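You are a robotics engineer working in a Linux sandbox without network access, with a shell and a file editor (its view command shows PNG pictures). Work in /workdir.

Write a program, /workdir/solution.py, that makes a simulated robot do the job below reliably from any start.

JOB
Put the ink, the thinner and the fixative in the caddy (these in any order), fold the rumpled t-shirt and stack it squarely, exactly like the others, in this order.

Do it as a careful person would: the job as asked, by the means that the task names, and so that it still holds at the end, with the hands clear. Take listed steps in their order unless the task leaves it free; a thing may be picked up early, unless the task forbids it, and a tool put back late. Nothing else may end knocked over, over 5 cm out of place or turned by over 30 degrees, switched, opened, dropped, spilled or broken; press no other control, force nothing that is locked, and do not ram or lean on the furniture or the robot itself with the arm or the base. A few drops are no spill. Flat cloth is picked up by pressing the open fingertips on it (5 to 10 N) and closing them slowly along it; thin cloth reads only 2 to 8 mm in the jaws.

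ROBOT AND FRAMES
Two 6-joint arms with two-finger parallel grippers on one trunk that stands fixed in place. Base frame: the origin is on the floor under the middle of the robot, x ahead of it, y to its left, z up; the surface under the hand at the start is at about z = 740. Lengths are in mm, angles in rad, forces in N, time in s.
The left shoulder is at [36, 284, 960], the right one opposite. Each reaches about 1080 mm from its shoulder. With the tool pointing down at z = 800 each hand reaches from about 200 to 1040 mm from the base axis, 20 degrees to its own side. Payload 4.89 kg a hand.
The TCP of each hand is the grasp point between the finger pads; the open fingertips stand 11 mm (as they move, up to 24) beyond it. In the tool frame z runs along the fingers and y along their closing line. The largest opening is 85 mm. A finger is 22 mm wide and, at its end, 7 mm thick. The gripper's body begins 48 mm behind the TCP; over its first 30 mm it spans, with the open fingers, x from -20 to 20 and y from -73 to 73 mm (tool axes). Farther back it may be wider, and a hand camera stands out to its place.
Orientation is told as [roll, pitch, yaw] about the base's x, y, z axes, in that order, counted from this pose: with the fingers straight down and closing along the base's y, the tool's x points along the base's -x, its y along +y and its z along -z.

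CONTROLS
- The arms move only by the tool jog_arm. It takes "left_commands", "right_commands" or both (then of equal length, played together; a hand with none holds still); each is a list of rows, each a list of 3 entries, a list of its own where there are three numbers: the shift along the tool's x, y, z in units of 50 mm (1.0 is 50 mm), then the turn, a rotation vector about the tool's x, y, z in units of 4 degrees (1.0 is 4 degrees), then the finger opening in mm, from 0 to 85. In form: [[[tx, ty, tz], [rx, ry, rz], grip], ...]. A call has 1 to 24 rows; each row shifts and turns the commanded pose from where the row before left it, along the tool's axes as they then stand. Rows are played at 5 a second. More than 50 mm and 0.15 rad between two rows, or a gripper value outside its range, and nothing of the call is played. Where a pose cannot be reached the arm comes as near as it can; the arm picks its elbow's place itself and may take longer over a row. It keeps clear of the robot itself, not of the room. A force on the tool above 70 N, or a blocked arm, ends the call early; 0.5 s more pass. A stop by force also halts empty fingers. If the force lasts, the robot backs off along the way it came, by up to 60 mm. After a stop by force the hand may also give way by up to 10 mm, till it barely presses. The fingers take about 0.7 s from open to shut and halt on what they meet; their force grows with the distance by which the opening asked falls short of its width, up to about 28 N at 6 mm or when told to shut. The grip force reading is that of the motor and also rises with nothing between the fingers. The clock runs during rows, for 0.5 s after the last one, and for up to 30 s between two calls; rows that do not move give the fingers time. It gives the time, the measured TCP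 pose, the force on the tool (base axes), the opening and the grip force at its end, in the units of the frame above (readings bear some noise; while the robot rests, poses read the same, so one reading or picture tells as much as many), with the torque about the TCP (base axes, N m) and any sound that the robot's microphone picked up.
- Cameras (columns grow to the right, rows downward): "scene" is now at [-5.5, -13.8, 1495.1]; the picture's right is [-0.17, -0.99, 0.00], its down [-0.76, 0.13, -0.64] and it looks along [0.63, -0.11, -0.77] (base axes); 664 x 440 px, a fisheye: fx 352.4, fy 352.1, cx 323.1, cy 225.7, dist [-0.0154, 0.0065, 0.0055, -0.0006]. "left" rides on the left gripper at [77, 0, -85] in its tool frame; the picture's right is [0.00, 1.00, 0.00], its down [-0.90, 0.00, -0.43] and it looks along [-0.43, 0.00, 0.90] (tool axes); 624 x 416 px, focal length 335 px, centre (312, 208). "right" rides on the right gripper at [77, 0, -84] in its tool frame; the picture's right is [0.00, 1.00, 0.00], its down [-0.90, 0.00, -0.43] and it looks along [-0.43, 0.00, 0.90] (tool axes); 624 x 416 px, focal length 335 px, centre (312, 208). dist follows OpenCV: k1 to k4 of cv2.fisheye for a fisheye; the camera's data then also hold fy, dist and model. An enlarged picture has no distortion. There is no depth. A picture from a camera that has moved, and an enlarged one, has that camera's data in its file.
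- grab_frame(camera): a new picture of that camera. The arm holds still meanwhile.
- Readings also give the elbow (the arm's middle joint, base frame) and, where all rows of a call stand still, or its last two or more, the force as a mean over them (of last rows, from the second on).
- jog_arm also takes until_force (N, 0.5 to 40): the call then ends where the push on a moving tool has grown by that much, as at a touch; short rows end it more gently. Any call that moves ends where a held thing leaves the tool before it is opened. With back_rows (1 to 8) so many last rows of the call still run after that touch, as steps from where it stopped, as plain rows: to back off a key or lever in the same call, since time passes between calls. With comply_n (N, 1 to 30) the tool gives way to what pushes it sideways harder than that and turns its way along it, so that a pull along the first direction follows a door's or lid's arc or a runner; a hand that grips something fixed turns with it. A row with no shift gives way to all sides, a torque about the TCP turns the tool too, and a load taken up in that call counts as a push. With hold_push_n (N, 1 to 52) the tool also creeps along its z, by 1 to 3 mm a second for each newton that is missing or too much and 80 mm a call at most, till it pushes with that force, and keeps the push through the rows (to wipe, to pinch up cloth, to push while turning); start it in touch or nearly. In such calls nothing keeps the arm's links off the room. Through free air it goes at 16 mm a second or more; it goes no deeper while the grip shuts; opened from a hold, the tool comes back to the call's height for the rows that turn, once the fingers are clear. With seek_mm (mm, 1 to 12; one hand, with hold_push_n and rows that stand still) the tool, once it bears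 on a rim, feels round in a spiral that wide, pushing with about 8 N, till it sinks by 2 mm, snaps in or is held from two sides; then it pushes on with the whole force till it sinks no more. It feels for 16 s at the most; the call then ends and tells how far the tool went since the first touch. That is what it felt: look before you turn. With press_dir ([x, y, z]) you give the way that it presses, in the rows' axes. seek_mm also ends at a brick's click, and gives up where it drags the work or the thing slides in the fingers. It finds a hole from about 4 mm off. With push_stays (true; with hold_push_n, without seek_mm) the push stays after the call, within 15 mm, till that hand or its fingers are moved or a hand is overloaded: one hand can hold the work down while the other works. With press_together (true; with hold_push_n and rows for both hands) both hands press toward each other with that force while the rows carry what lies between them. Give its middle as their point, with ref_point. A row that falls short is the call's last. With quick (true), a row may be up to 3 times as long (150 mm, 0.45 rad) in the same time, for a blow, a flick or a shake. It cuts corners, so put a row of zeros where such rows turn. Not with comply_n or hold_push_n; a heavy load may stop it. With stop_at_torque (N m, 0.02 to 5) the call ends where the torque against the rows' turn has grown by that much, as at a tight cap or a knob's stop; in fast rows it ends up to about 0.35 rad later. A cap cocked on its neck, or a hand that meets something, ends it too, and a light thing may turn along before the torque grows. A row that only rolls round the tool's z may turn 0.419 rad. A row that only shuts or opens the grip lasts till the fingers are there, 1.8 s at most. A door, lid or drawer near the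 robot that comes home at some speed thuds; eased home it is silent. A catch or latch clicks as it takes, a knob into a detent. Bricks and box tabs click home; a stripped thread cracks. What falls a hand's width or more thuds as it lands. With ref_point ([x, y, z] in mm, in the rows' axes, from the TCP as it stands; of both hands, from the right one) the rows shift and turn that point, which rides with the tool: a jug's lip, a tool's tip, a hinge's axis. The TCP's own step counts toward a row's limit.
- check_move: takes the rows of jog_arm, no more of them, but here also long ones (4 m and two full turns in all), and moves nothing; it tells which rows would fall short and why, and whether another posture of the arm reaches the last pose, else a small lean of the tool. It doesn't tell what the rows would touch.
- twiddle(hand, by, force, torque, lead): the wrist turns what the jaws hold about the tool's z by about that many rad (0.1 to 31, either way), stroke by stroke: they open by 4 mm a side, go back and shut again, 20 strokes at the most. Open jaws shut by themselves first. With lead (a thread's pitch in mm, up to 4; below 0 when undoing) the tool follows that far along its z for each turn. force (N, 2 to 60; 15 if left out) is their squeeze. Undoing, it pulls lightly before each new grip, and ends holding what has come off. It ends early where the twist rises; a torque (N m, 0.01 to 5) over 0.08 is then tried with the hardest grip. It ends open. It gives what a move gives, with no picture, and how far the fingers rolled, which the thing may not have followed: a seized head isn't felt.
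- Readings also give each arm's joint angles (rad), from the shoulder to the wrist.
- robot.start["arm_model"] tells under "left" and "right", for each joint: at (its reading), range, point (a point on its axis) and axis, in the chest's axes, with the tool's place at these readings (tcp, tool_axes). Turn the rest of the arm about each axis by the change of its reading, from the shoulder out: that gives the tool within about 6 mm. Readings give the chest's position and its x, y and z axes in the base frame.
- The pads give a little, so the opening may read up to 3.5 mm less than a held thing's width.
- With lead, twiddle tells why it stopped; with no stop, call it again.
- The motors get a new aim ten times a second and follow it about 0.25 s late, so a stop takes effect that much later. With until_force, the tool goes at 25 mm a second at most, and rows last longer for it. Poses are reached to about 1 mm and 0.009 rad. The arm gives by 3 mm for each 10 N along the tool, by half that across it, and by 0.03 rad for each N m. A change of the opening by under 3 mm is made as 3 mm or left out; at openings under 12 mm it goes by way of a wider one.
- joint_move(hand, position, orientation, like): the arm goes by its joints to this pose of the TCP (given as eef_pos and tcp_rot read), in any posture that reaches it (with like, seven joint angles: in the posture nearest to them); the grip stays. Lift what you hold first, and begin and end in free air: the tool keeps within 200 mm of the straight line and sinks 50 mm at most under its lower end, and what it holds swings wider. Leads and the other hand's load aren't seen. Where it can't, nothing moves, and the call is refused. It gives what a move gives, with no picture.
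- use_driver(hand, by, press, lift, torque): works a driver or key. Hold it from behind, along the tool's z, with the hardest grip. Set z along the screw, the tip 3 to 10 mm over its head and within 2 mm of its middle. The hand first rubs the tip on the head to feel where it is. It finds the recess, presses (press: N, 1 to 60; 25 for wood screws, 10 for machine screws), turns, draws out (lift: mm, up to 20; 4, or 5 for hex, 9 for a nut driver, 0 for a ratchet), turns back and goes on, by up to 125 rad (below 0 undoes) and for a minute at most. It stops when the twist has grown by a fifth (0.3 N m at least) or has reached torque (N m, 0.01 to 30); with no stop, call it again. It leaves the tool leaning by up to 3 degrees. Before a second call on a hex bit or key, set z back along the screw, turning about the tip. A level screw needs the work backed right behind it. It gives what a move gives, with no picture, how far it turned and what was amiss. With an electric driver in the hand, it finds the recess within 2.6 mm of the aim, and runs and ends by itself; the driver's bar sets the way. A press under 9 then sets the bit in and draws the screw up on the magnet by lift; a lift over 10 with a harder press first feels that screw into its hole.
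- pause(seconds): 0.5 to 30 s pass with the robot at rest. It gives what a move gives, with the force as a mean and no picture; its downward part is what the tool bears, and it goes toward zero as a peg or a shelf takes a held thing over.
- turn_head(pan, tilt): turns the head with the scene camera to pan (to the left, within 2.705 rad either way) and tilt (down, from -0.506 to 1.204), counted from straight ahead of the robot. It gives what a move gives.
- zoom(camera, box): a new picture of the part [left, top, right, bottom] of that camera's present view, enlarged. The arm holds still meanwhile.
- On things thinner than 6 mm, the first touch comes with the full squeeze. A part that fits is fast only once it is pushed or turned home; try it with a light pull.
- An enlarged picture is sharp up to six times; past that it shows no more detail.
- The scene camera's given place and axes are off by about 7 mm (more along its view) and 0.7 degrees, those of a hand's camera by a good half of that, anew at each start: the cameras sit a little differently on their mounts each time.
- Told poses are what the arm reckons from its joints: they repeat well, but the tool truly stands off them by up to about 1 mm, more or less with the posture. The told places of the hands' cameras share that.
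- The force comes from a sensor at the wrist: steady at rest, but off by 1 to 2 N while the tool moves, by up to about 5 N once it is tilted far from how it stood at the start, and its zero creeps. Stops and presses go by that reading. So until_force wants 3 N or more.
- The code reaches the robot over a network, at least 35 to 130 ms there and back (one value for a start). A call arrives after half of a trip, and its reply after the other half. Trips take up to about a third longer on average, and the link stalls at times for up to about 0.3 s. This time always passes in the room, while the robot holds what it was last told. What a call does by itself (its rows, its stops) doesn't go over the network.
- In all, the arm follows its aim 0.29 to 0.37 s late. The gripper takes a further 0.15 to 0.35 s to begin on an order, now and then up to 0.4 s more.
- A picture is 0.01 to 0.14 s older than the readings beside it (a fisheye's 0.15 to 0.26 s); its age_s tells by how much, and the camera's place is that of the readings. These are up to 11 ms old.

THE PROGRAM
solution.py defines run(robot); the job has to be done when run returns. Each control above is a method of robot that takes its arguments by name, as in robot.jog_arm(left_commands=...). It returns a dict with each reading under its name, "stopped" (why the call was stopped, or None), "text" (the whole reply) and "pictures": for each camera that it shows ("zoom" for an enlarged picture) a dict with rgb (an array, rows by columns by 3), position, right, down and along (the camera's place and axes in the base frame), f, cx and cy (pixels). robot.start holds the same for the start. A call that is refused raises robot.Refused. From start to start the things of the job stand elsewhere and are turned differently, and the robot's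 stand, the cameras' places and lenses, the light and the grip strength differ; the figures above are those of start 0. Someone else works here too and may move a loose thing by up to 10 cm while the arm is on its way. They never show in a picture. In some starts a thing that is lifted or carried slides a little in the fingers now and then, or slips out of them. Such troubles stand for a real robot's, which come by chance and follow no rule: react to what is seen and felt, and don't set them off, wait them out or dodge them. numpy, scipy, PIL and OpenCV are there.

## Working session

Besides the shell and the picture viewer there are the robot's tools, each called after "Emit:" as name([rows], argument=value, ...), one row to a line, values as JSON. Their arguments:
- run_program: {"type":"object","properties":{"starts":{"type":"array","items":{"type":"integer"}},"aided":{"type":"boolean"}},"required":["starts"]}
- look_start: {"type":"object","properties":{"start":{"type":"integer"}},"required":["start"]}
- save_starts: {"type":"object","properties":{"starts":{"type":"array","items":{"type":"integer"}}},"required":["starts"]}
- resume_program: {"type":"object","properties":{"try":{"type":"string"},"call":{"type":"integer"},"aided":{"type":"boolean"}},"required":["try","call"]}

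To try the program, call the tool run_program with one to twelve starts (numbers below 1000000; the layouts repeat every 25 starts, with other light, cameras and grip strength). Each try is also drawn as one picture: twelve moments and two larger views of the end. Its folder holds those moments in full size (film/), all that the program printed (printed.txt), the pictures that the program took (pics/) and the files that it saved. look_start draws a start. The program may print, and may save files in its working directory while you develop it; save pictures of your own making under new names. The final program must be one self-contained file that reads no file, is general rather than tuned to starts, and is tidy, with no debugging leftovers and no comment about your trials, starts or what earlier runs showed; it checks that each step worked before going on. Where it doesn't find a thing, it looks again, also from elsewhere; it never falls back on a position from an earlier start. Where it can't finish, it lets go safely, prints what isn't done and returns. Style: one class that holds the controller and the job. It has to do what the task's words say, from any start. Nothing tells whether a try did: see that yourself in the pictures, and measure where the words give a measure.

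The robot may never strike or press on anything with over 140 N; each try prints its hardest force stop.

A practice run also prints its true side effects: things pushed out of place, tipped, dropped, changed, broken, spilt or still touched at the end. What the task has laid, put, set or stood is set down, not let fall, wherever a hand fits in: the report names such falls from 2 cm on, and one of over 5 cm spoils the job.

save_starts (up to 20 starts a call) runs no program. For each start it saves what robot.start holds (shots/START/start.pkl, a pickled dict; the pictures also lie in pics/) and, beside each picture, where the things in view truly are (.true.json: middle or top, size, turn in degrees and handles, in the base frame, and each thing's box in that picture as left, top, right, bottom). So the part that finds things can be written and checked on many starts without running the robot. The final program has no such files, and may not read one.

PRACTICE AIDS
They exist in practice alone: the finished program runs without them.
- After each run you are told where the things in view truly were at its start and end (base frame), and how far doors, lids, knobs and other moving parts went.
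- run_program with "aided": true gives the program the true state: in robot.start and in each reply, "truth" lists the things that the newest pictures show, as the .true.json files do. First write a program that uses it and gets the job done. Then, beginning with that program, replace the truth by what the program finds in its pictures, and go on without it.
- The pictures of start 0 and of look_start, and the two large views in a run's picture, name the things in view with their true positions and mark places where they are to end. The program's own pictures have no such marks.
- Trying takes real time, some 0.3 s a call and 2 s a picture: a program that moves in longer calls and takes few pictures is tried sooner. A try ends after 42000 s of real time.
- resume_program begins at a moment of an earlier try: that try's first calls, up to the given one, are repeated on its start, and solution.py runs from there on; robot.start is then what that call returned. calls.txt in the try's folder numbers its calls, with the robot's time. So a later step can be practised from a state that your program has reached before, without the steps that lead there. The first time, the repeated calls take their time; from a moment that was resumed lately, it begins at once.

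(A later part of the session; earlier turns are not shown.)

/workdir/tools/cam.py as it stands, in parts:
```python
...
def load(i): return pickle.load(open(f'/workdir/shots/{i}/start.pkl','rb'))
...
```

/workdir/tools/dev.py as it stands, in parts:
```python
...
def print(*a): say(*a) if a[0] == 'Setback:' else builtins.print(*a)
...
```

View /workdir/view/e.png

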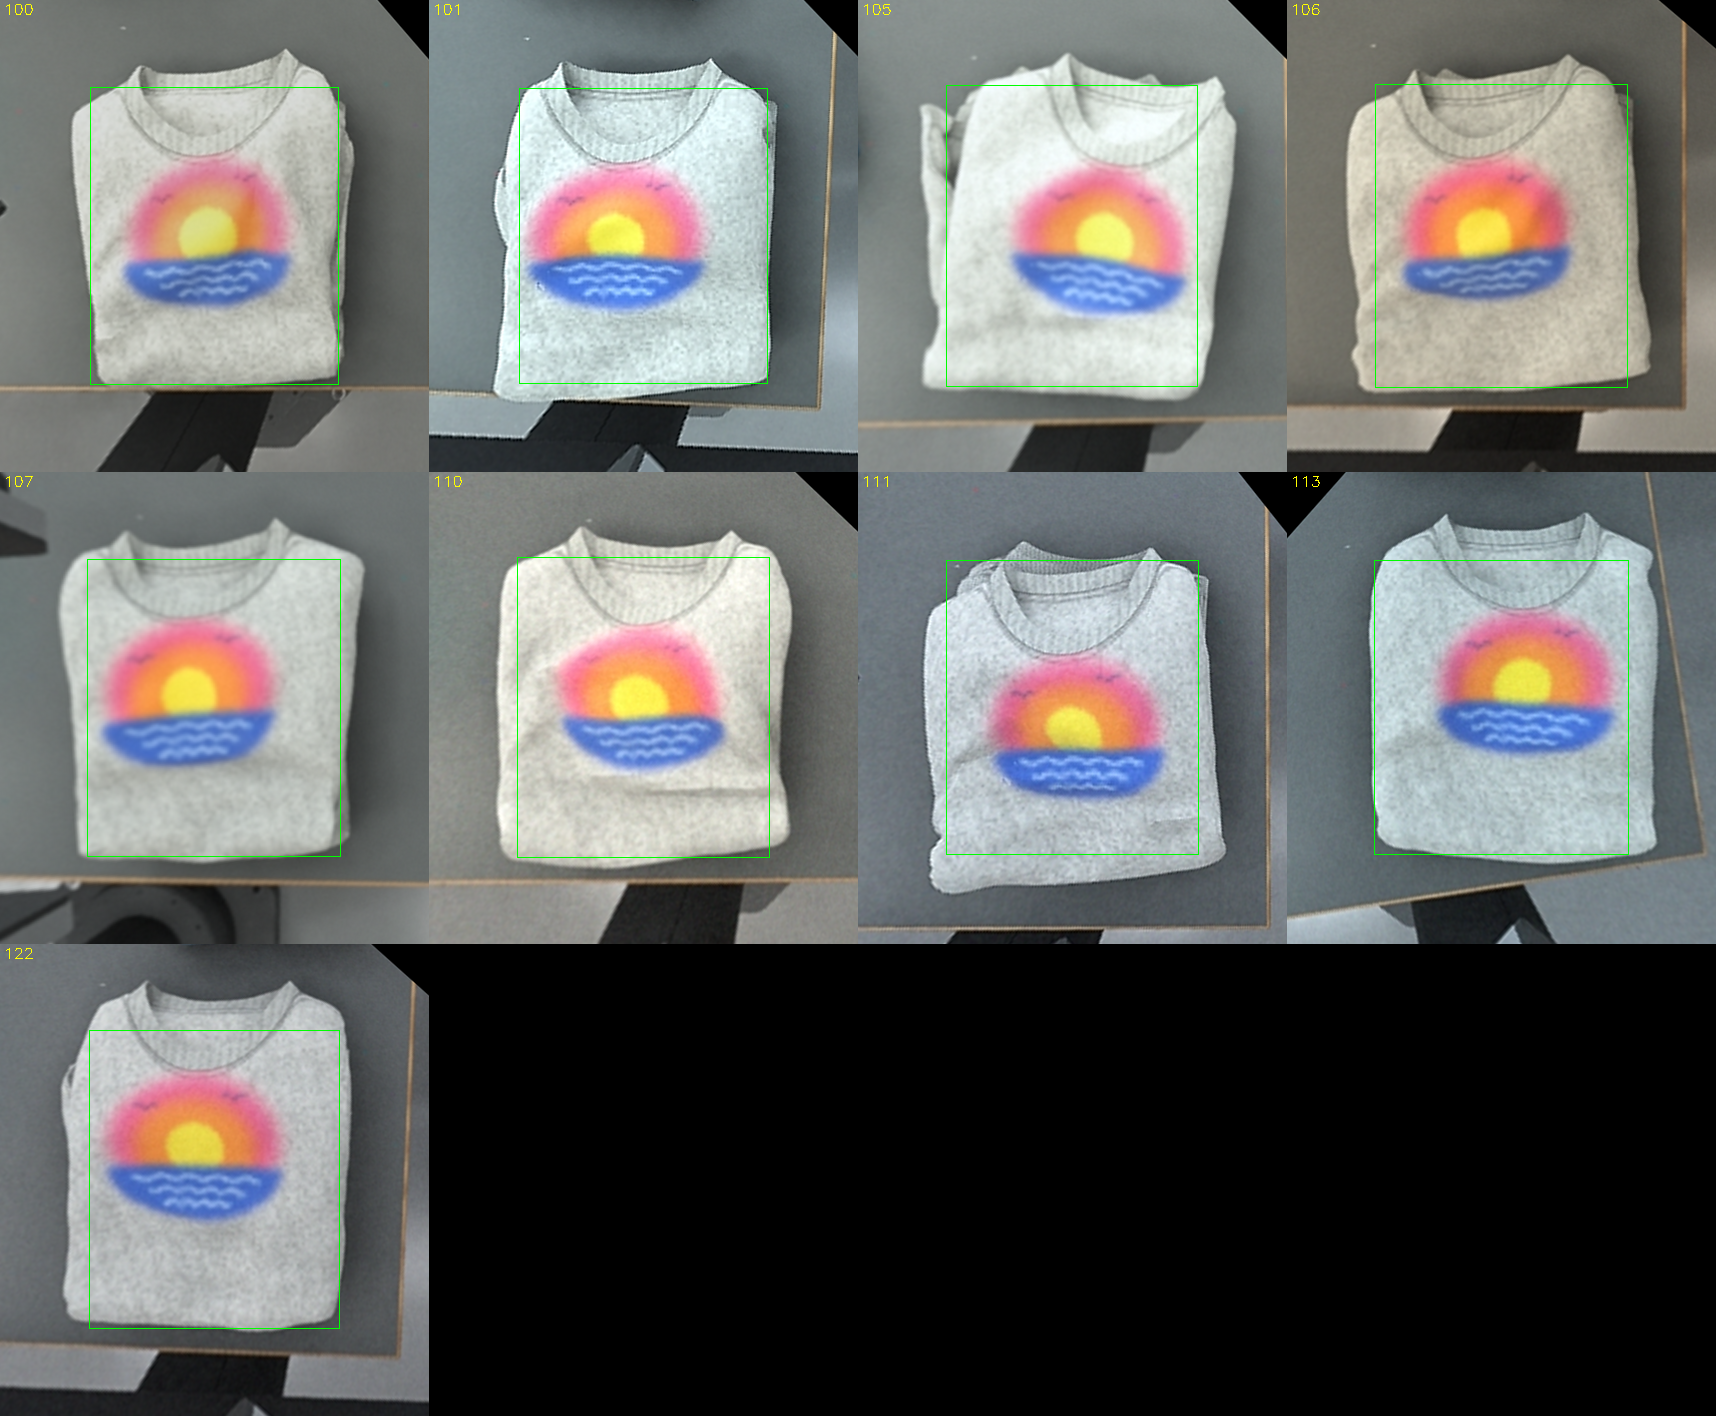

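View /workdir/view/s1.png

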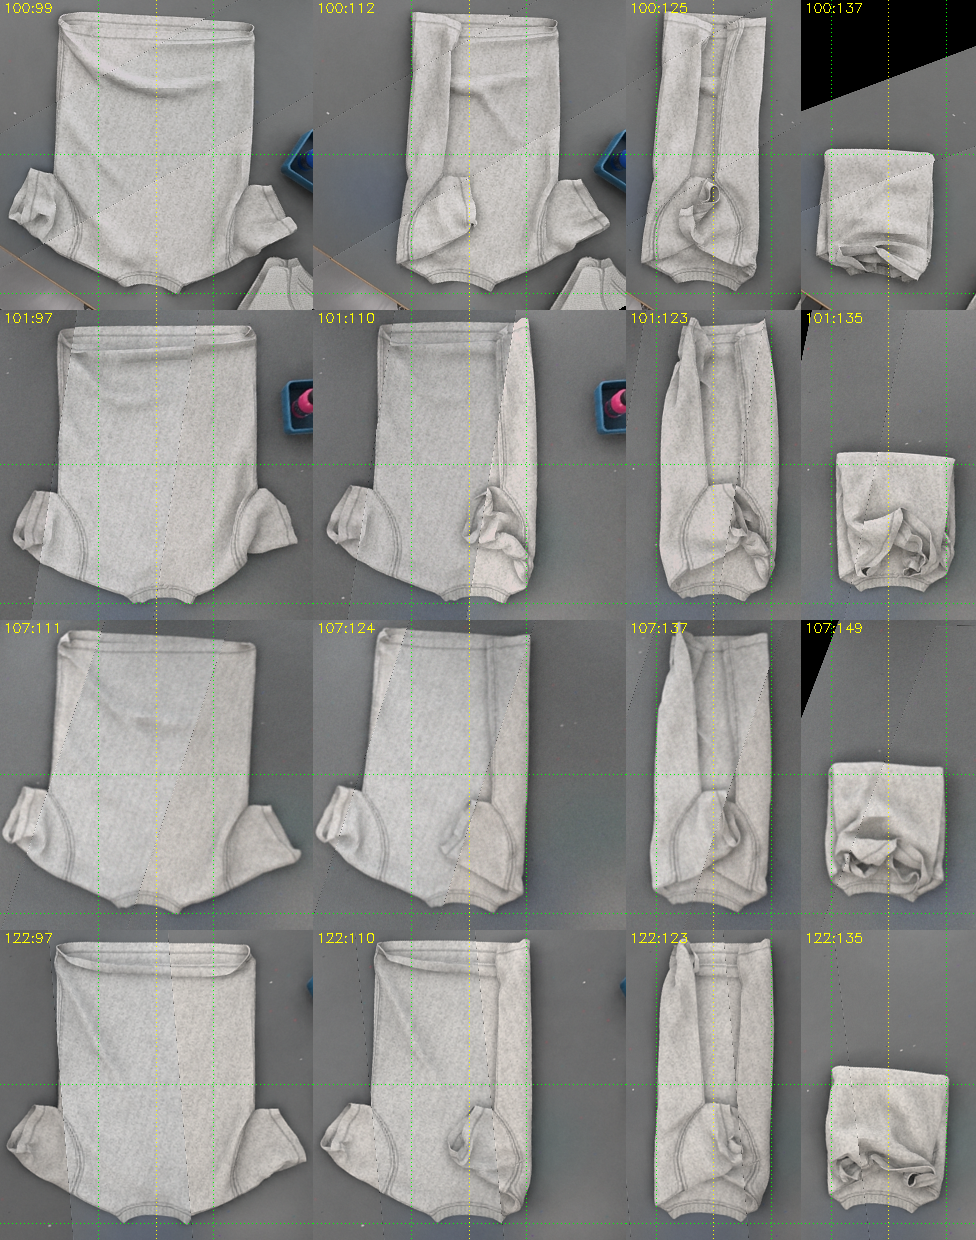

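View /workdir/view/s2.png

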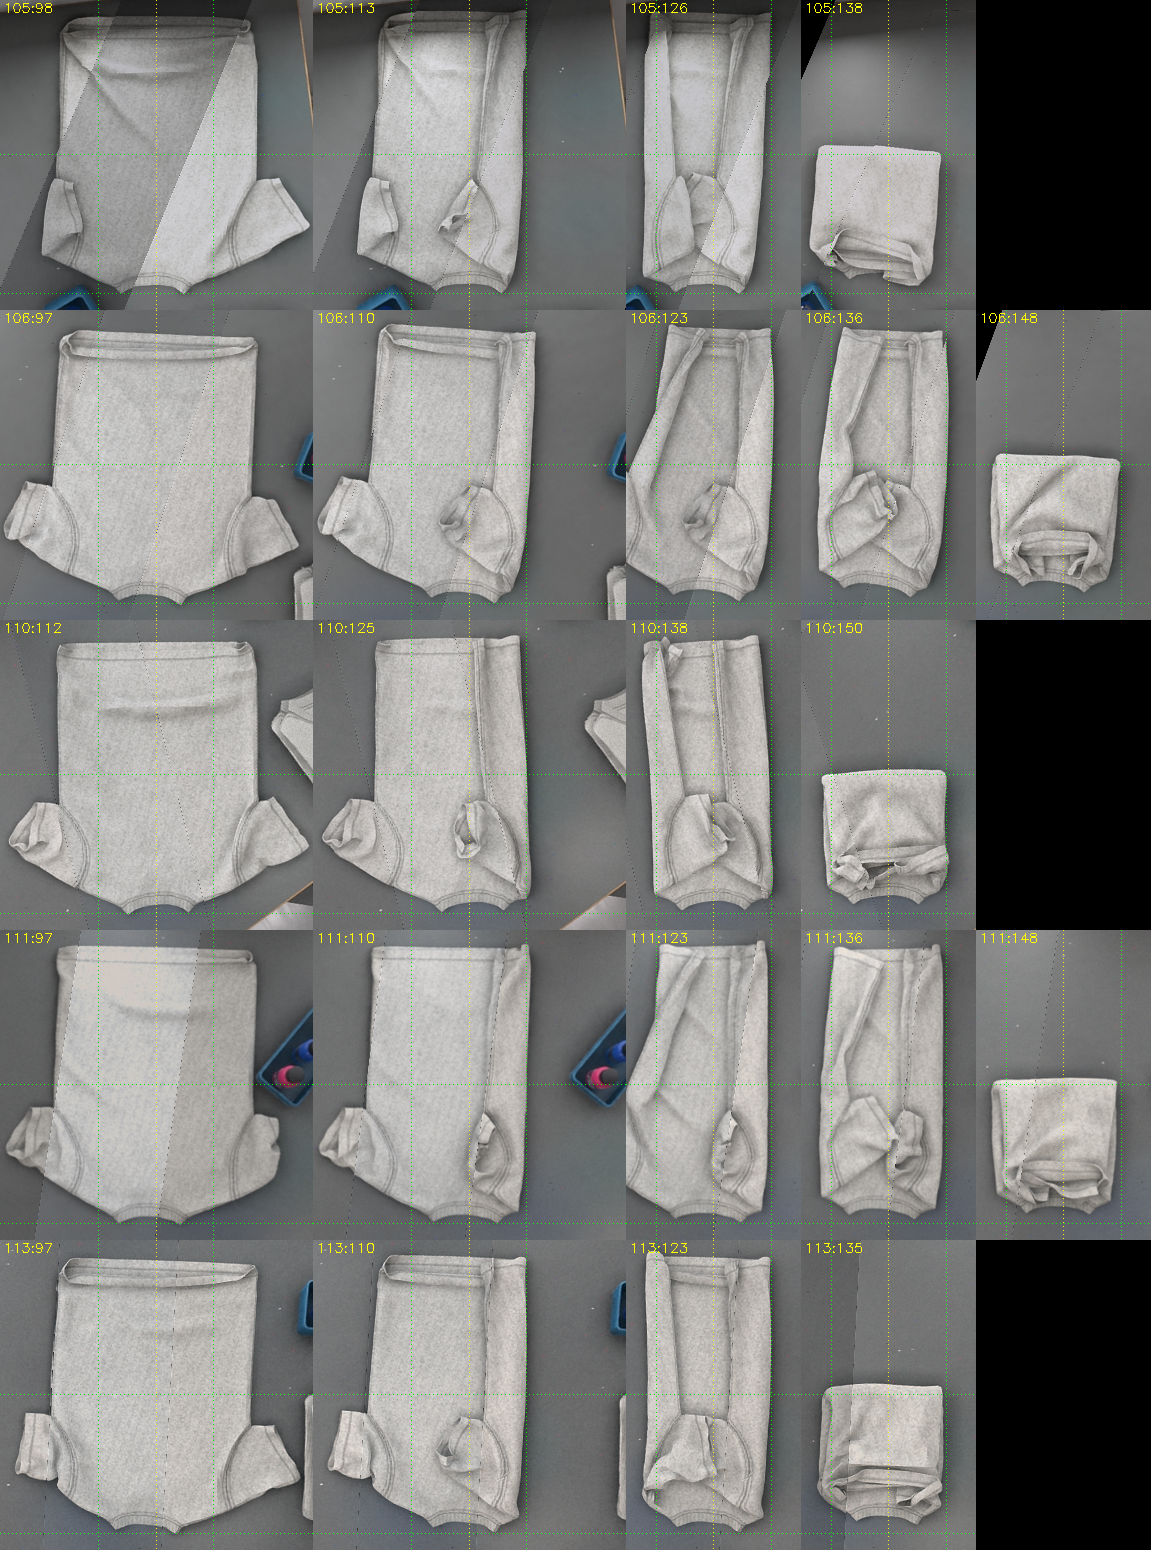

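```bash
cd /workdir && ls runs/014_start122 runs/014_start122/film | head -80; cat tools/heights.py; cat tools/vt.py; python3 - <<'E'
import json,glob
f=sorted(glob.glob('/workdir/shots/0/pics/*.true.json'))[0]
for o in json.load(open(f)): 
    if 'shirt' in str(o): print(o)
E
```

```text
runs/014_start122:
calls.txt
film
film.png
log.txt
pics
printed.txt
solution.py
v057_pile.png
v064_cloth.png
v064_grip.png
v081_cloth.png
v081_grip.png
v097_cloth.png
v097_grip.png
v110_cloth.png
v110_grip.png
v123_cloth.png
v123_grip.png
v135_cloth.png
v139_grip.png
v139_pile.png
v152_pile.png

runs/014_start122/film:
00_0s.png
01_24s.png
02_38s.png
03_60s.png
04_77s.png
05_107s.png
06_122s.png
07_150s.png
08_176s.png
09_223s.png
10_266s.png
11_315s.png
"""heights.py PRE OUT starts : top view + stereo height of the final stack"""
import sys; exec(open('/workdir/tools/vt.py').read())
def sweep(j,P,fr,a,b,zs):
    Q=place(fr,a[:,None,None],b[None,:,None]); best=np.full(Q.shape[:2],-2.); H=np.zeros(Q.shape[:2]); G=[np.log(np.float32(p['rgb']).mean(2)+10) for p in P]; G=[cv2.GaussianBlur(g,(0,0),.6)-cv2.GaussianBlur(g,(0,0),3) for g in G]; G=[g/np.sqrt(cv2.GaussianBlur(g*g,(0,0),3)+1e-5) for g in G]; S=[]
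    for z in zs:
        I=[]
        for p,g in zip(P,G):
            c,r,_=j.project(p,np.dstack([Q,np.full(Q.shape[:2],z)])); I.append(cv2.remap(g,c,r,cv2.INTER_LINEAR))
        B=lambda x:cv2.GaussianBlur(x,(0,0),7); S.append(B(I[0]*I[1])/np.sqrt(B(I[0]**2)*B(I[1]**2)+1e-6))
    S=np.array(S); return zs[S.argmax(0)],S.max(0)
if __name__=='__main__':
  pre,out=sys.argv[1:3]; ims=[]
  for st in sys.argv[3:]:
    run=f'{pre}_start{st}'; L=looks(run,'pile'); P=[loadpic(f) for f in L[-1][1]]; j,_=setup(run); fr=j.pile[0]; s=1.; a=np.arange(150,-160,-s); b=np.arange(135,-135,-s)
    H,S=sweep(j,P,fr,a,b,np.arange(736,840,1.)); H=ndimage.median_filter(H,9)
    Q=place(fr,a[:,None,None],b[None,:,None]); c,r,_=j.project(P[0],np.dstack([Q,np.full(Q.shape[:2],800)])); im=u8(cv2.remap(np.float32(P[0]['rgb']),c,r,cv2.INTER_CUBIC))
    hm=u8(cv2.applyColorMap(u8((H-775)*255/50),cv2.COLORMAP_TURBO)[:,:,::-1]*(S>.2)[...,None]); h=j.pile[1]
    for x in (im,hm): cv2.rectangle(x,(int((135-h[1])/s),int((150-h[0])/s)),(int((135+h[1])/s),int((150+h[0])/s)),(0,255,0),1)
    cv2.putText(im,st,(3,14),0,.5,(255,255,0)); ims+=[im,hm]; print(st,np.median(H[::15,105:165],axis=1).astype(int)[1:]-700)
  sheet(out,ims,6)
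"""offline harness: builds Job from src and feeds it stored pictures"""
import sys,glob,json,time,numpy as np,cv2
sys.path.insert(0,'/workdir/tools'); from cam import load,loadpic
np.set_printoptions(suppress=True,precision=1,linewidth=200)
exec(''.join(open(f).read() for f in sorted(glob.glob('/workdir/src/[0-9]*.py'))))
class R:
    class Refused(Exception): pass
    def __init__(s,start): s.start=start; s.next=None
    def grab_frame(s,camera): return {'pictures':{camera:s.next or s.start['pictures'][camera]}}
def truth(i):
    T=json.load(open(f'/workdir/shots/{i}/pics/000_scene.true.json'))['things']; d={}
    for o in sorted([o for o in T if 'centre' in o],key=lambda o:o['centre'][2]): d[o['name']]=o
    return d
def px(p): return (int((p[1]-GRID[0,0,1])/CELL),int((p[0]-GRID[0,0,0])/CELL))
def poly(im,P,c,closed=True): cv2.polylines(im,[np.int32([px(p) for p in P])],closed,c,1)
def boxpts(b): return [place(b[0],a*b[1][0],c*b[1][1]) for a,c in((1,1),(1,-1),(-1,-1),(-1,1))]
def crop(im,x0,x1,y0,y1,s=1,tag=''):
    a,b=px((x0,y0)),px((x1,y1)); im=cv2.copyMakeBorder(im,200,200,200,200,0); im=np.ascontiguousarray(im[a[1]+200:b[1]+200,a[0]+200:b[0]+200][::-1,::-1])
    im=cv2.resize(im,None,fx=s,fy=s,interpolation=cv2.INTER_AREA if s<1 else cv2.INTER_LINEAR); cv2.putText(im,str(tag),(3,12),0,.45,(255,255,0)); return im
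def sheet(name,ims,cols):
    h=max(i.shape[0] for i in ims); w=max(i.shape[1] for i in ims); ims=[cv2.copyMakeBorder(i,0,h-i.shape[0],0,w-i.shape[1],0) for i in ims]
    while len(ims)%cols: ims.append(np.zeros_like(ims[0]))
    cv2.imwrite(f'/workdir/view/{name}.png',np.vstack([np.hstack(ims[i:i+cols]) for i in range(0,len(ims),cols)])[:,:,::-1])
u8=lambda v:np.ascontiguousarray(np.uint8(np.clip(v,0,255)))
import re
def runpics(run,pat):
    """(call no, file) of the pictures whose log line matches"""
    L=[l for l in open(f'/workdir/runs/{run}/log.txt') if ' PIC ' in l]; F=[f for f in sorted(glob.glob(f'/workdir/runs/{run}/pics/*.png')) if '/000_' not in f]
    return [(int(l.split()[0]),f) for l,f in zip(L,F) if re.search(pat,l)]
def getpic(j,f,op=60):
    cam=f.split('_')[-1][:-4]; j.robot.next=loadpic(f); j.opening[cam]=op; j.where=lambda h:REST[h]
    return j.picture(cam)
def setup(run):
    st=int(run.split('start')[1]); j=Job(R(load(st%25))); p=[getpic(j,runpics(run,'overview')[0][1])]; pile=j.find_pile(p,TABLE+35)
    j.boxes['pile']=pile[0],pile[1]+8,TABLE+45; j.find_table(p); j.find_wall(p); j.boxes['caddy']=j.find_caddy(p); j.table0=j.table
    L=looks(run,'pile')
    if L:
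        P=[getpic(j,f) for f in L[0][1]]; j.pile=pile=j.find_pile(P,777); j.boxes['pile']=pile[0],pile[1]+8,TABLE+45; j.find_table(P)
    C=runpics(run,'measure_caddy')[-2:]; c=C and j.find_caddy([getpic(j,f) for n,f in C])
    if c: j.boxes['caddy']=c
    return j,truth(st%25)
def looks(run,what='cloth'):
    """[(call no, files)] of the hand-camera picture groups that find_cloth (or find_pile) got"""
    F=[f for f in sorted(glob.glob(f'/workdir/runs/{run}/pics/*.png')) if '/000_' not in f]; k=0; cur=[]; out=[]; n=0
    for l in open(f'/workdir/runs/{run}/log.txt'):
        if ' PIC ' in l:
            if 'survey' in l: cur.append(F[k]); n=int(l.split()[0])
            else: cur=[]
            k+=1
        elif l.startswith('   '):
            if l.startswith('   '+what+' ') and cur: out.append((n,cur))
            cur=[]
    return out
```

```bash
cd /workdir && awk '/flatten/{f=1} f' runs/014_start123/log.txt | grep -v "survey\|   pile" | cut -c1-250 | tail -75
```

```text
   find_hem [([ 648., -108.]), ([670., 200.])]
   centred (([ 996.2, -150.9]), ([-0.8,  0.5]))
   flat_frame None
   work_place (([942.,   0.]), ([1., 0.]))
   sleeves_place (([942.,   0.]), ([1., 0.]))
   plan {'left': array([680., 189.]), 'right': array([ 662. , -100.3])} -> {'left': array([947. , 149.1, 747. ]), 'right': array([ 921.7, -139.8,  747. ])}
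   room 41 {'left': array([680., 189., 740.,   0.,   0., -94.,   0.]), 'right': array([ 662., -100.,  740.,    0.,    0.,   86.,    0.])}
95 t=172.1 r=2149 flatten/spread/grasp/travel n11  | l [680 188 869   0   0 -94] F[-0.6 -0.3 -0.2] w36.5 g0 | r [ 661 -101  868    0    0   86] F[ 0.5 -0.2  0.5] w36.5 g0   
96 t=173.6 r=2163 flatten/spread/grasp/pinch n4  | l [681 189 741   0   0 -93] F[-1.9 -0.6  5.4] w36.5 g0 | r [ 662 -100  741    0    0   86] F[ 0.8 -1.6  6.3] w36.5 g0   
97 t=175.1 r=2213 flatten/spread/grasp/pinch n1  | l [681 189 742   0   0 -93] F[ 0.5 -0.8  4.7] w3.2 g22 | r [ 663 -100  742    0    0   86] F[ 1.7 -1.   5.1] w2.9 g22   
98 t=175.9 r=2243 flatten/spread/grasp/pinch n1  | l [680 189 752   0   0 -93] F[ 0.4 -0.8 -0.7] w3.2 g22 | r [ 662 -100  752    0    0   86] F[0.7 0.1 0.5] w2.9 g22   
99 t=179.4 r=2324 flatten/spread/carry n14  | l [ 491  191 1280    0    0  -94] F[ 0.1 -0.5 -0.3] w3.2 g22 | r [ 471 -103 1279    0    0   86] F[ 0.4 -0.5  0.3] w2.9 g22   
100 t=181.1 r=2365 flatten/spread/pull_taut n3  | l [ 492  206 1280    0    0  -94] F[-1.  -3.  -0.1] w3.2 g22 | r [ 469 -118 1280    0    0   86] F[0.5 2.  0.4] w2.9 g22  STOP stopped in row 1 (left hand): the force on the tool changed by as much as
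   pull_taut 303.00794466361
101 t=181.1 flatten/spread PIC 24 scene {'own_corners': [[492, 218, 1279], [469, -118, 1291], [449, -118, 939], [478, 232, 959]], 'neck': [461, 38, 883], 'top_z': 1302, 'lies_open': 0.12, 'centre': [482, 48, 1080], 'size': None, 'yaw': None}
102 t=186.1 r=2482 flatten/spread/carry_on/carry n21  | l [948 157 747   3   0 -94] F[-1.4 -0.9  0.6] w3.2 g22 | r [ 922 -147  746    0    0   85] F[-0.4 -0.1  1. ] w2.9 g22   
103 t=187.6 r=2520 flatten/spread/let_go n1  | l [949 157 747   3  -1 -94] F[-1.  -0.4 -0.2] w32.5 g0 | r [ 923 -147  747    0    0   85] F[-0.1 -0.3  1.1] w31.9 g0   
104 t=189.1 r=2547 flatten/spread/let_go n3  | l [942 159 870   6  -1 -94] F[0.  0.4 0.8] w32.5 g0 | r [ 922 -147  870    2    0   85] F[ 0.2 -0.3 -0.4] w31.9 g0   
   cloth True [750.9  18.3] ('area', 147016, 'rect', array([467.4, 442. ]), 'print', np.float64(0.0))
   find_hem [([976., 156.]), ([ 944., -156.])]
   centred (([525.1,  20.3]), ([ 1., -0.]))
   flat_frame (([525.1,  20.3]), ([ 1., -0.]))
   collar_lane 12.0
   plan {'left': array([ 616., -197.]), 'right': array([ 939. , -139.7])} -> {'left': array([630.9,  38.7, 763. ,  -2.2, -34.9]), 'right': array([945.1, -42.9, 763. ,  -2.2, -34.9])}
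   room -6 {'left': array([ 616., -197.,  740.,    0.,    0.,  -44.,    0.]), 'right': array([ 939., -140.,  740.,    0.,    0.,   -4.,    0.])}
!!! SETBACK no room for the hands ['fold_and_stack', 'fold_sides', 'fold_side', 'grasp', 'grasp', 'best_tracks']
Setback: no room for the hands
   work_place (([508.,  42.]), ([ 1. , -0.1]))
   fold_place (([508.,  42.]), ([ 1. , -0.1]))
111 t=208.8 r=2599 flatten/look_at_shirt/overview/travel n16  | l [ 431  560 1077    0    0  -60] F[-1.4 -1.1 -0.7] w60.3 g0 | r [ 430 -450 1080    0    0   60] F[ 0.7 -0.6 -0.5] w31.9 g0   
113 t=209.9 flatten/look_at_shirt/overview/picture PIC 28 scene 
   cloth True [770.2  25.5] ('area', 151900, 'rect', array([479.5, 446.9]), 'print', np.float64(0.0))
   cloth True [750.9  18.1] ('area', 146932, 'rect', array([467.6, 440.8]), 'print', np.float64(0.0))
   find_hem [([976., 156.]), ([ 944., -156.])]
   centred (([526.9,  19.2]), ([ 1., -0.]))
   flat_frame (([526.9,  19.2]), ([ 1., -0.]))
   collar_lane 12.0
   plan {'left': array([ 616., -197.]), 'right': array([ 939., -140.])} -> {'left': array([630.7,  36.9, 763. ,  -2.2, -34.9]), 'right': array([945. , -44. , 763. ,  -2.2, -34.9])}
   room -6 {'left': array([ 616., -197.,  740.,    0.,    0.,  -44.,    0.]), 'right': array([ 939., -140.,  740.,    0.,    0.,   -4.,    0.])}
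!!! SETBACK no room for the hands ['fold_and_stack', 'fold_sides', 'fold_side', 'grasp', 'grasp', 'best_tracks']
Setback: no room for the hands
   work_place (([508.,  42.]), ([ 1. , -0.1]))
   fold_place (([508.,  42.]), ([ 1. , -0.1]))
120 t=230.5 r=2663 flatten/look_at_shirt/overview/travel n16  | l [ 429  559 1082    0    0  -60] F[-0.4  0.  -0.3] w60.3 g0 | r [ 430 -449 1080    0    0   60] F[ 0.6  0.  -0.4] w31.9 g0   
122 t=231.6 flatten/look_at_shirt/overview/picture PIC 32 scene 
   cloth True [770.2  25.6] ('area', 152192, 'rect', array([479.3, 446.8]), 'print', np.float64(0.0))
   cloth True [751.  18.] ('area', 147184, 'rect', array([469.3, 441.1]), 'print', np.float64(0.0))
   find_hem [([976., 156.]), ([ 944., -156.])]
   centred (([526.9,  19.2]), ([ 1., -0.]))
   flat_frame (([526.9,  19.2]), ([ 1., -0.]))
   collar_lane 12.0
   plan {'left': array([ 617. , -197.3]), 'right': array([ 939.7, -139.7])} -> {'left': array([631.7,  37.1, 763. ,  -2.2, -34.9]), 'right': array([945.6, -44.5, 763. ,  -2.2, -34.9])}
   room -6 {'left': array([ 617., -197.,  740.,    0.,    0.,  -44.,    0.]), 'right': array([ 940., -140.,  740.,    0.,    0.,   -4.,    0.])}
!!! SETBACK no room for the hands ['fold_and_stack', 'fold_sides', 'fold_side', 'grasp', 'grasp', 'best_tracks']
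Setback: no room for the hands
   work_place (([508.,  42.]), ([ 1. , -0.1]))
   fold_place (([508.,  42.]), ([ 1. , -0.1]))
129 t=252.5 r=2727 flatten/look_at_shirt/overview/travel n16  | l [ 428  558 1079    0    0  -60] F[-0.7 -0.4 -0.2] w60.3 g0 | r [ 429 -449 1080    0    0   60] F[ 0.2 -0.7  0.4] w31.9 g0   
131 t=253.5 flatten/look_at_shirt/overview/picture PIC 36 scene 
   cloth True [770.2  25.5] ('area', 152076, 'rect', array([479.5, 446.9]), 'print', np.float64(0.0))
   cloth True [750.9  18. ] ('area', 147036, 'rect', array([469.3, 440.8]), 'print', np.float64(0.0))
   find_hem [([976., 156.]), ([ 944., -156.])]
   centred (([526.9,  19.2]), ([ 1., -0.]))
   flat_frame (([526.9,  19.2]), ([ 1., -0.]))
   collar_lane 12.0
   plan {'left': array([ 617. , -197.3]), 'right': array([ 939., -140.])} -> {'left': array([631.7,  37.1, 763. ,  -2.2, -34.9]), 'right': array([945. , -44. , 763. ,  -2.2, -34.9])}
   room -6 {'left': array([ 617., -197.,  740.,    0.,    0.,  -44.,    0.]), 'right': array([ 939., -140.,  740.,    0.,    0.,   -4.,    0.])}
!!! SETBACK no room for the hands ['fold_and_stack', 'fold_sides', 'fold_side', 'grasp', 'grasp', 'best_tracks']
Setback: no room for the hands
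138 t=267.6 r=2776 find_things/overview/travel n16  | l [ 428  559 1079    0    0  -60] F[-0.2 -0.7 -0.5] w60.3 g0 | r [ 430 -450 1079    0    0   60] F[1.  0.1 0.4] w31.9 g0   
140 t=268.7 find_things/overview/picture PIC 40 scene 
   find_bottles {'ink': ((([ 634., -312.]), ([ 0.9, -0.4])), (22.360679626464844)), 'thinner': ((([ 654. , -265.7]), ([ 0.9, -0.4])), (20.71628189086914)), 'fixative': ((([ 607.9, -354.4]), ([ 0.9, -0.5])), (32.73233413696289))}
   find_bottles {'ink': ((([ 621.1, -316.6]), ([-1. , -0.2])), (16.48969841003418)), 'thinner': ((([ 640., -269.]), ([ 1., -0.])), (16.0)), 'fixative': ((([ 602. , -361.3]), ([0.8, 0.7])), (17.779624938964844))}
   measure_caddy {'ink': ([ 621.1, -316.6]), 'thinner': ([ 640., -269.]), 'fixative': ([ 602. , -361.3])}
143 t=273.3 r=2793 travel n6  | l [ 430  560 1081    0    0  -60] F[-0.7 -1.  -0.3] w36.5 g0 | r [ 430 -450 1080    0    0   60] F[ 0.2 -0.4 -0.7] w36.0 g0   
```

```bash
cd /workdir && awk '/flatten/{f=1} f' runs/014_start118/log.txt | grep -v "survey\|   pile\|work_place\|sleeves_place\|centred" | cut -c1-230 | head -90
```

```text
58 t=118.8 r=372 flatten/look_at_shirt/overview/travel n14  | l [ 433  560 1077    0    0  -60] F[-0.1 -0.2  0.3] w60.0 g0 | r [ 431 -450 1080    0    0   60] F[-0.3  0.   0.1] w60.4 g0   
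60 t=119.9 flatten/look_at_shirt/overview/picture PIC 14 scene 
   cloth True [858.9  25.5] ('area', 37432, 'rect', array([232., 198.]), 'print', np.float64(0.0))
   cloth True [853.2  34. ] ('area', 31100, 'rect', array([249.8, 169.4]), 'print', np.float64(0.0))
   find_hem None
   plan {'left': array([772.3, 107.7]), 'right': array([928.3, -51.7])} -> {'left': array([823.6, 509.9, 747. ]), 'right': array([752.4, 106.1, 747. ])}
   room 61 {'left': array([772., 108., 740.,   0.,   0., -46.,   0.]), 'right': array([928., -52., 740.,   0.,   0., 149.,   0.])}
65 t=132.3 r=415 flatten/spread/grasp/travel n15  | l [772 106 870   0   0 -45] F[-0.1  0.2 -0.1] w36.1 g0 | r [913 -56 873   7   2 149] F[-1.4 -0.1  0. ] w36.1 g0   
66 t=133.8 r=430 flatten/spread/grasp/pinch n4  | l [772 106 782   0   0 -45] F[-0.6 -0.3  1.4] w36.1 g0 | r [927 -51 784   8   2 149] F[-1.4  0.   1. ] w36.5 g0  STOP stopped in row 4 (right hand): the force on the tool passed it
!!! SETBACK the fingers met something on their way down ['flatten', 'spread', 'grasp', 'grasp', 'pinch']
Setback: the fingers met something on their way down
67 t=134.9 r=440 flatten/look_at_shirt/overview/travel n2  | l [773 107 867   0   0 -45] F[-0.2  0.  -0.7] w36.1 g0 | r [916 -55 866   7   2 150] F[ 0.2 -0.5 -0.3] w36.5 g0   
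68 t=138.8 r=453 flatten/look_at_shirt/overview/travel n15  | l [ 431  560 1082    0    0  -60] F[ 0.  -0.2  0.3] w36.1 g0 | r [ 427 -447 1079    0    0   60] F[ 0.1  0.1 -0.3] w36.5 g0   
70 t=139.9 flatten/look_at_shirt/overview/picture PIC 17 scene 
   cloth True [858.5  25.6] ('area', 37520, 'rect', array([238., 196.]), 'print', np.float64(0.0))
   cloth True [853.1  34.2] ('area', 31088, 'rect', array([248.6, 169. ]), 'print', np.float64(0.0))
   find_hem None
   plan {'left': array([772.7, 108.3]), 'right': array([927.7, -50.7])} -> {'left': array([823.6, 509.9, 747. ]), 'right': array([752.4, 106.1, 747. ])}
   room 61 {'left': array([773., 108., 740.,   0.,   0., -46.,   0.]), 'right': array([928., -51., 740.,   0.,   0., 149.,   0.])}
75 t=153.5 r=507 flatten/spread/grasp/travel n15  | l [773 106 870   0   0 -46] F[ 0.1 -0.1 -0.4] w36.1 g0 | r [911 -54 871   7   2 149] F[-0.8  0.3 -1. ] w36.5 g0   
76 t=155.3 r=539 flatten/spread/grasp/pinch n4  | l [772 108 743   0   0 -46] F[ 0.  -0.1 -0.5] w36.1 g0 | r [930 -49 749   8   2 149] F[ 0.6 -0.5  0. ] w36.5 g0  STOP stopped in row 4 (right hand): the force on the tool passed it
!!! SETBACK the fingers met something on their way down ['flatten', 'spread', 'grasp', 'grasp', 'pinch']
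Setback: the fingers met something on their way down
   plan {'left': array([771.3, 106.7])} -> {'left': array([771.3, 106.7, 740. ])}
   room 65 {'left': array([771., 107., 740.,   0.,   0., -41.,   0.])}
77 t=156.6 r=586 flatten/start_afresh/move_clear/grasp/travel n3  | l [772 109 871   0   0 -46] F[ 0.   0.4 -0.2] w36.1 g0 | r [911 -53 869   8   2 149] F[-0.7 -0.2 -0.2] w36.1 g0   
78 t=160.5 r=600 flatten/start_afresh/move_clear/grasp/travel n15  | l [772 106 871   0   0 -41] F[-0.4  0.6 -0.2] w36.1 g0 | r [ 430 -450 1081    0    0   60] F[ 0.  -0.2 -0.5] w36.5 g0   
79 t=162.0 r=619 flatten/start_afresh/move_clear/grasp/pinch n4  | l [772 107 741   0   0 -41] F[-1.1  0.8  4.5] w36.1 g1   
80 t=163.5 r=673 flatten/start_afresh/move_clear/grasp/pinch n1  | l [772 107 742   0   0 -41] F[-1.   0.1  5.2] w2.7 g43   
81 t=164.4 r=704 flatten/start_afresh/move_clear/grasp/pinch n1  | l [772 108 752   0   0 -41] F[ 0.1  0.3 -0.2] w2.7 g44   
82 t=166.7 r=760 flatten/start_afresh/move_clear/trail n1  | r [ 431 -450 1081    0    0   60] F[-0.3  0.2  0.3] w36.5 g0   
83 t=168.0 r=804 flatten/start_afresh/move_clear/trail/travel n3  | l [772 107 870   0   0 -41] F[ 0.2  0.1 -0.7] w2.7 g44   
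84 t=168.9 r=829 flatten/start_afresh/move_clear/trail/travel n1  | l [772 108 869   0   0 -41] F[-0.2  0.2 -0.4] w2.7 g43 | r [ 431 -450 1080    0    0   60] F[-0.7  0.1  0.5] w36.5 g0   
85 t=174.6 r=1014 flatten/start_afresh/move_clear/trail/carry_on/carry n24  | l [ 411  337 1171    0    0  -41] F[-0.4  0.  -0.8] w2.7 g44   
86 t=177.8 r=1142 flatten/start_afresh/move_clear/trail/carry_on/carry n12  | l [732 336 747   0   0 -41] F[-0.8  0.6  1.4] w2.7 g44   
87 t=179.3 r=1231 flatten/start_afresh/move_clear/trail/let_go n1  | l [731 336 747   0   0 -40] F[-0.2  0.5  0.5] w31.9 g0   
88 t=180.6 r=1290 flatten/start_afresh/move_clear/trail/let_go n3  | l [731 336 870   0   0 -40] F[ 0.   0.2 -0.4] w31.9 g0   
89 t=183.3 r=1299 flatten/look_at_shirt/overview/travel n10  | l [ 432  561 1081    0    0  -60] F[ 0.1  0.  -0.6] w31.9 g0 | r [ 430 -451 1079    0    0   60] F[ 0.   0.1 -0.2] w36.5 g0   
91 t=184.4 flatten/look_at_shirt/overview/picture PIC 20 scene {'own_corners': [[471, 414, 751], [361, 258, 742], [428, 314, 741], [743, 319, 759]], 'neck': [554, 391, 742], 'top_z': 797, 'lies_open': 0.33, 'centre': [528, 324, 76
   cloth True [535.4 321.2] ('area', 52596, 'rect', array([412.8, 196.5]), 'print', np.float64(0.0))
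   cloth True [531.  328.3] ('area', 50752, 'rect', array([405. , 191.5]), 'print', np.float64(0.0))
   find_hem None
   plan {'left': array([736.3, 322. ]), 'right': array([366., 305.])} -> {'left': array([823.6, 509.9, 747. ]), 'right': array([752.4, 106.1, 747. ])}
   room 7 {'left': array([736., 322., 740.,   0.,   0.,   3.,   0.]), 'right': array([366., 305., 740.,   0.,   0.,   3.,   0.])}
98 t=198.0 r=1355 flatten/spread/grasp/travel n18  | l [738 322 872   0   0   3] F[-0.5  0.   0.1] w36.1 g0 | r [365 304 869   0   0   3] F[-0.8 -0.4 -0.5] w36.5 g0 gap13  
99 t=199.5 r=1387 flatten/spread/grasp/pinch n4  | l [736 322 741   0   0   3] F[-1.5 -0.2  4.5] w36.1 g1 | r [366 305 742   0   0   3] F[-0.7 -1.5  5.2] w36.5 g1 gap44  
100 t=202.1 r=1540 flatten/spread/grasp/pinch n1  | l [736 323 742   0   1   3] F[-0.8  1.   5.5] w4.2 g44 | r [367 306 743   0   0   3] F[-0.5  0.   7. ] w4.9 g44 gap44  
101 t=203.1 r=1594 flatten/spread/grasp/pinch n1  | l [736 322 751   0   0   3] F[-0.1 -0.2 -0.1] w4.2 g44 | r [366 305 752   0   0   3] F[ 0.3  0.3 -0.5] w4.9 g44 gap42  
102 t=206.7 r=1762 flatten/spread/carry n14  | l [ 509  386 1231    0    0   40] F[-0.5  0.1 -0.6] w4.2 g44 | r [ 225  146 1230    0    0   40] F[-0.1  0.3 -0.8] w4.6 g44 gap46  
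103 t=208.9 r=1876 flatten/spread/pull_taut n2  | l [ 533  405 1231    0    0   40] F[-2.1 -1.  -0.1] w4.2 g44 | r [ 203  126 1230    0    0   40] F[ 1.1  1.  -0.4] w4.6 g44 gap26 STOP stopped in row 1 (right hand): the force on t
   pull_taut 409.92949417029007
104 t=208.9 flatten/spread PIC 24 scene {'own_corners': [[293, 250, 1119], [183, 130, 1185], [323, 213, 916], [539, 409, 1247]], 'neck': [474, 359, 1041], 'top_z': 1268, 'lies_open': 0.17, 'centre': [369, 267, 1143], 'size': None,
105 t=215.3 r=2168 flatten/spread/carry_on/carry n23  | l [823 510 746   0   0  80] F[-0.7 -0.9 -0.1] w4.2 g43 | r [752 107 748   0   0  80] F[-1.3  1.1  1.5] w4.6 g44   
106 t=216.8 r=2210 flatten/spread/let_go n1  | l [823 510 746   0   0  80] F[-0.1  0.5 -0.2] w31.9 g0 | r [752 107 748   0   0  80] F[-0.7  0.1  0.1] w32.3 g0   
107 t=218.1 r=2238 flatten/spread/let_go n3  | l [823 510 870   0   0  80] F[-0.4  0.2 -0.4] w31.9 g0 | r [752 107 869   0   0  80] F[-0.5 -0.1 -0.2] w32.3 g0   
   cloth True [673.9 328. ] ('area', 99360, 'rect', array([462.3, 359.5]), 'print', np.float64(0.0))
   find_hem [([724.,  86.]), ([454., 276.])]
   flat_frame None
   plan {'left': array([731., 103.]), 'right': array([467., 284.])} -> {'left': array([887.1, 228. , 747. ]), 'right': array([700.7,   5.8, 747. ])}
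   room -38 {'left': array([731., 103., 740.,   0.,   0., -34.,   0.]), 'right': array([467., 284., 740.,   0.,   0., -34.,   0.])}
!!! SETBACK no room for the hands ['flatten', 'spread', 'grasp', 'grasp', 'best_tracks']
Setback: no room for the hands
   cloth True [673.8 328.3] ('area', 99284, 'rect', array([462.6, 359. ]), 'print', np.float64(0.0))
   find_hem [([724.,  86.]), ([456., 274.])]
   flat_frame None
   plan {'left': array([731., 103.]), 'right': array([468.7, 283.3])} -> {'left': array([887.1, 228. , 747. ]), 'right': array([700.7,   5.8, 747. ])}
   room -39 {'left': array([731., 103., 740.,   0.,   0., -35.,   0.]), 'right': array([469., 283., 740.,   0.,   0., -35.,   0.])}
!!! SETBACK no room for the hands ['flatten', 'spread', 'grasp', 'grasp', 'best_tracks']
Setback: no room for the hands
   plan {'left': array([836.3, 518.7])} -> {'left': array([836.3, 518.7, 740. ])}
   room 65 {'left': array([ 836.,  519.,  740.,    0.,    0., -128.,    0.])}
120 t=242.2 r=2317 flatten/start_afresh/move_clear/grasp/travel n11  | l [ 836  519  870    0    0 -127] F[-0.7 -0.1 -0.1] w36.1 g0 | r [ 430 -450 1080    0    0   60] F[-0.4 -0.2 -0.2] w32.3 g0   
121 t=243.7 r=2332 flatten/start_afresh/move_clear/grasp/pinch n4  | l [ 837  519  741    0    0 -128] F[-0.7 -0.1  5.5] w36.1 g1   
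122 t=245.2 r=2371 flatten/start_afresh/move_clear/grasp/pinch n1  | l [ 837  519  743    0    0 -128] F[ 0.2 -0.8  4.5] w4.2 g44   
123 t=246.1 r=2402 flatten/start_afresh/move_clear/grasp/pinch n1  | l [ 837  519  751    0    0 -128] F[-0.8  0.1 -0.8] w4.2 g44   
124 t=248.1 r=2457 flatten/start_afresh/move_clear/trail n1  | r [ 430 -450 1080    0    0   60] F[-0.4 -0.6  0.2] w36.5 g0   
125 t=249.4 r=2493 flatten/start_afresh/move_clear/trail/travel n3  | l [ 836  519  870    0    0 -128] F[-0.5  0.1 -0.9] w4.2 g44   
126 t=250.3 r=2519 flatten/start_afresh/move_clear/trail/travel n1  | l [ 837  518  870    0    0 -128] F[-0.7 -0.1 -0.8] w4.2 g44 | r [ 430 -450 1080    0    0   60] F[-0.4 -0.9 -0.1] w36.5 g0   
127 t=256.0 r=2670 flatten/start_afresh/move_clear/trail/carry_on/carry n24  | l [ 385  338 1210    0    0 -128] F[-0.5  0.4 -0.4] w4.2 g44   
128 t=259.3 r=2766 flatten/start_afresh/move_clear/trail/carry_on/carry n13  | l [ 731  336  748    0    0 -128] F[-0.8 -0.1 -0.3] w4.2 g44   
129 t=260.6 r=2801 flatten/start_afresh/move_clear/trail/let_go n1  | l [ 731  337  747    0    0 -128] F[-0.6  0.2 -0.2] w31.9 g0   
130 t=262.1 r=2809 flatten/start_afresh/move_clear/trail/let_go n3  | l [ 731  337  870    0    0 -128] F[-0.3 -0.1  0.2] w31.9 g0   
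131 t=264.8 r=2816 flatten/look_at_shirt/overview/travel n10  | l [ 430  559 1081    0    0  -60] F[-0.5  0.2  0. ] w31.9 g0 | r [ 430 -450 1080    0    0   60] F[-0.5  0.   0.1] w36.5 g0   
133 t=266.1 flatten/look_at_shirt/overview/picture PIC 31 scene {'own_corners': [[489, 250, 741], [396, 327, 741], [311, 330, 743], [732, 336, 749]], 'neck': [551, 365, 764], 'top_z': 800, 'lies_open': 0.33, 'centre': [518, 318, 7
   cloth True [510.7 315.3] ('area', 53004, 'rect', array([444.4, 171.1]), 'print', np.float64(0.0))
   cloth True [507.5 320.2] ('area', 50544, 'rect', array([447.1, 159.5]), 'print', np.float64(0.0))
   find_hem None
   plan {'left': array([719.3, 323.3]), 'right': array([315., 321.])} -> {'left': array([823.6, 509.9, 747. ]), 'right': array([752.4, 106.1, 747. ])}
   room -28 {'left': array([719., 323., 740.,   0.,   0.,   0.,   0.]), 'right': array([315., 321., 740.,   0.,   0.,   0.,   0.])}
!!! SETBACK no room for the hands ['flatten', 'spread', 'grasp', 'grasp', 'best_tracks']
```

```bash
cd /workdir && cat tools/show.py; python3 tools/show.py 014 a 300 cloth,grip 121; python3 tools/show.py 014 b 300 cloth,grip 118
```

```text
"""show.py RUNPREFIX OUT [scale] starts... : one row per start of its cloth/grip snapshots"""
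import sys,glob,cv2,numpy as np
pre,out,sz,pat=sys.argv[1],sys.argv[2],int(sys.argv[3]),sys.argv[4].split(',')
rows=[]
for st in sys.argv[5:]:
    F=sorted(glob.glob(f'/workdir/runs/{pre}_start{st}/v[0-9]*.png')); F=[f for f in F if any(p in f.split('/')[-1] for p in pat)]
    F=[f for f in F if not(f.endswith('cloth.png') and f.replace('cloth.png','grip.png') in F)]
    ims=[]
    for f in F:
        im=cv2.resize(cv2.imread(f),(sz,sz),interpolation=cv2.INTER_AREA); cv2.putText(im,st+':'+f.split('/v')[-1][:3],(3,sz-4),0,.4,(0,255,255)); ims.append(im)
    W=1800//sz
    for i in range(0,len(ims),W): r=ims[i:i+W]; rows.append(np.hstack(r+[np.zeros((sz,sz,3),np.uint8)]*(W-len(r))))
im=np.vstack(rows); im=im[:,:np.nonzero(im.max((0,2)))[0].max()+1]; cv2.imwrite(f'/workdir/view/{out}.png',im)
```

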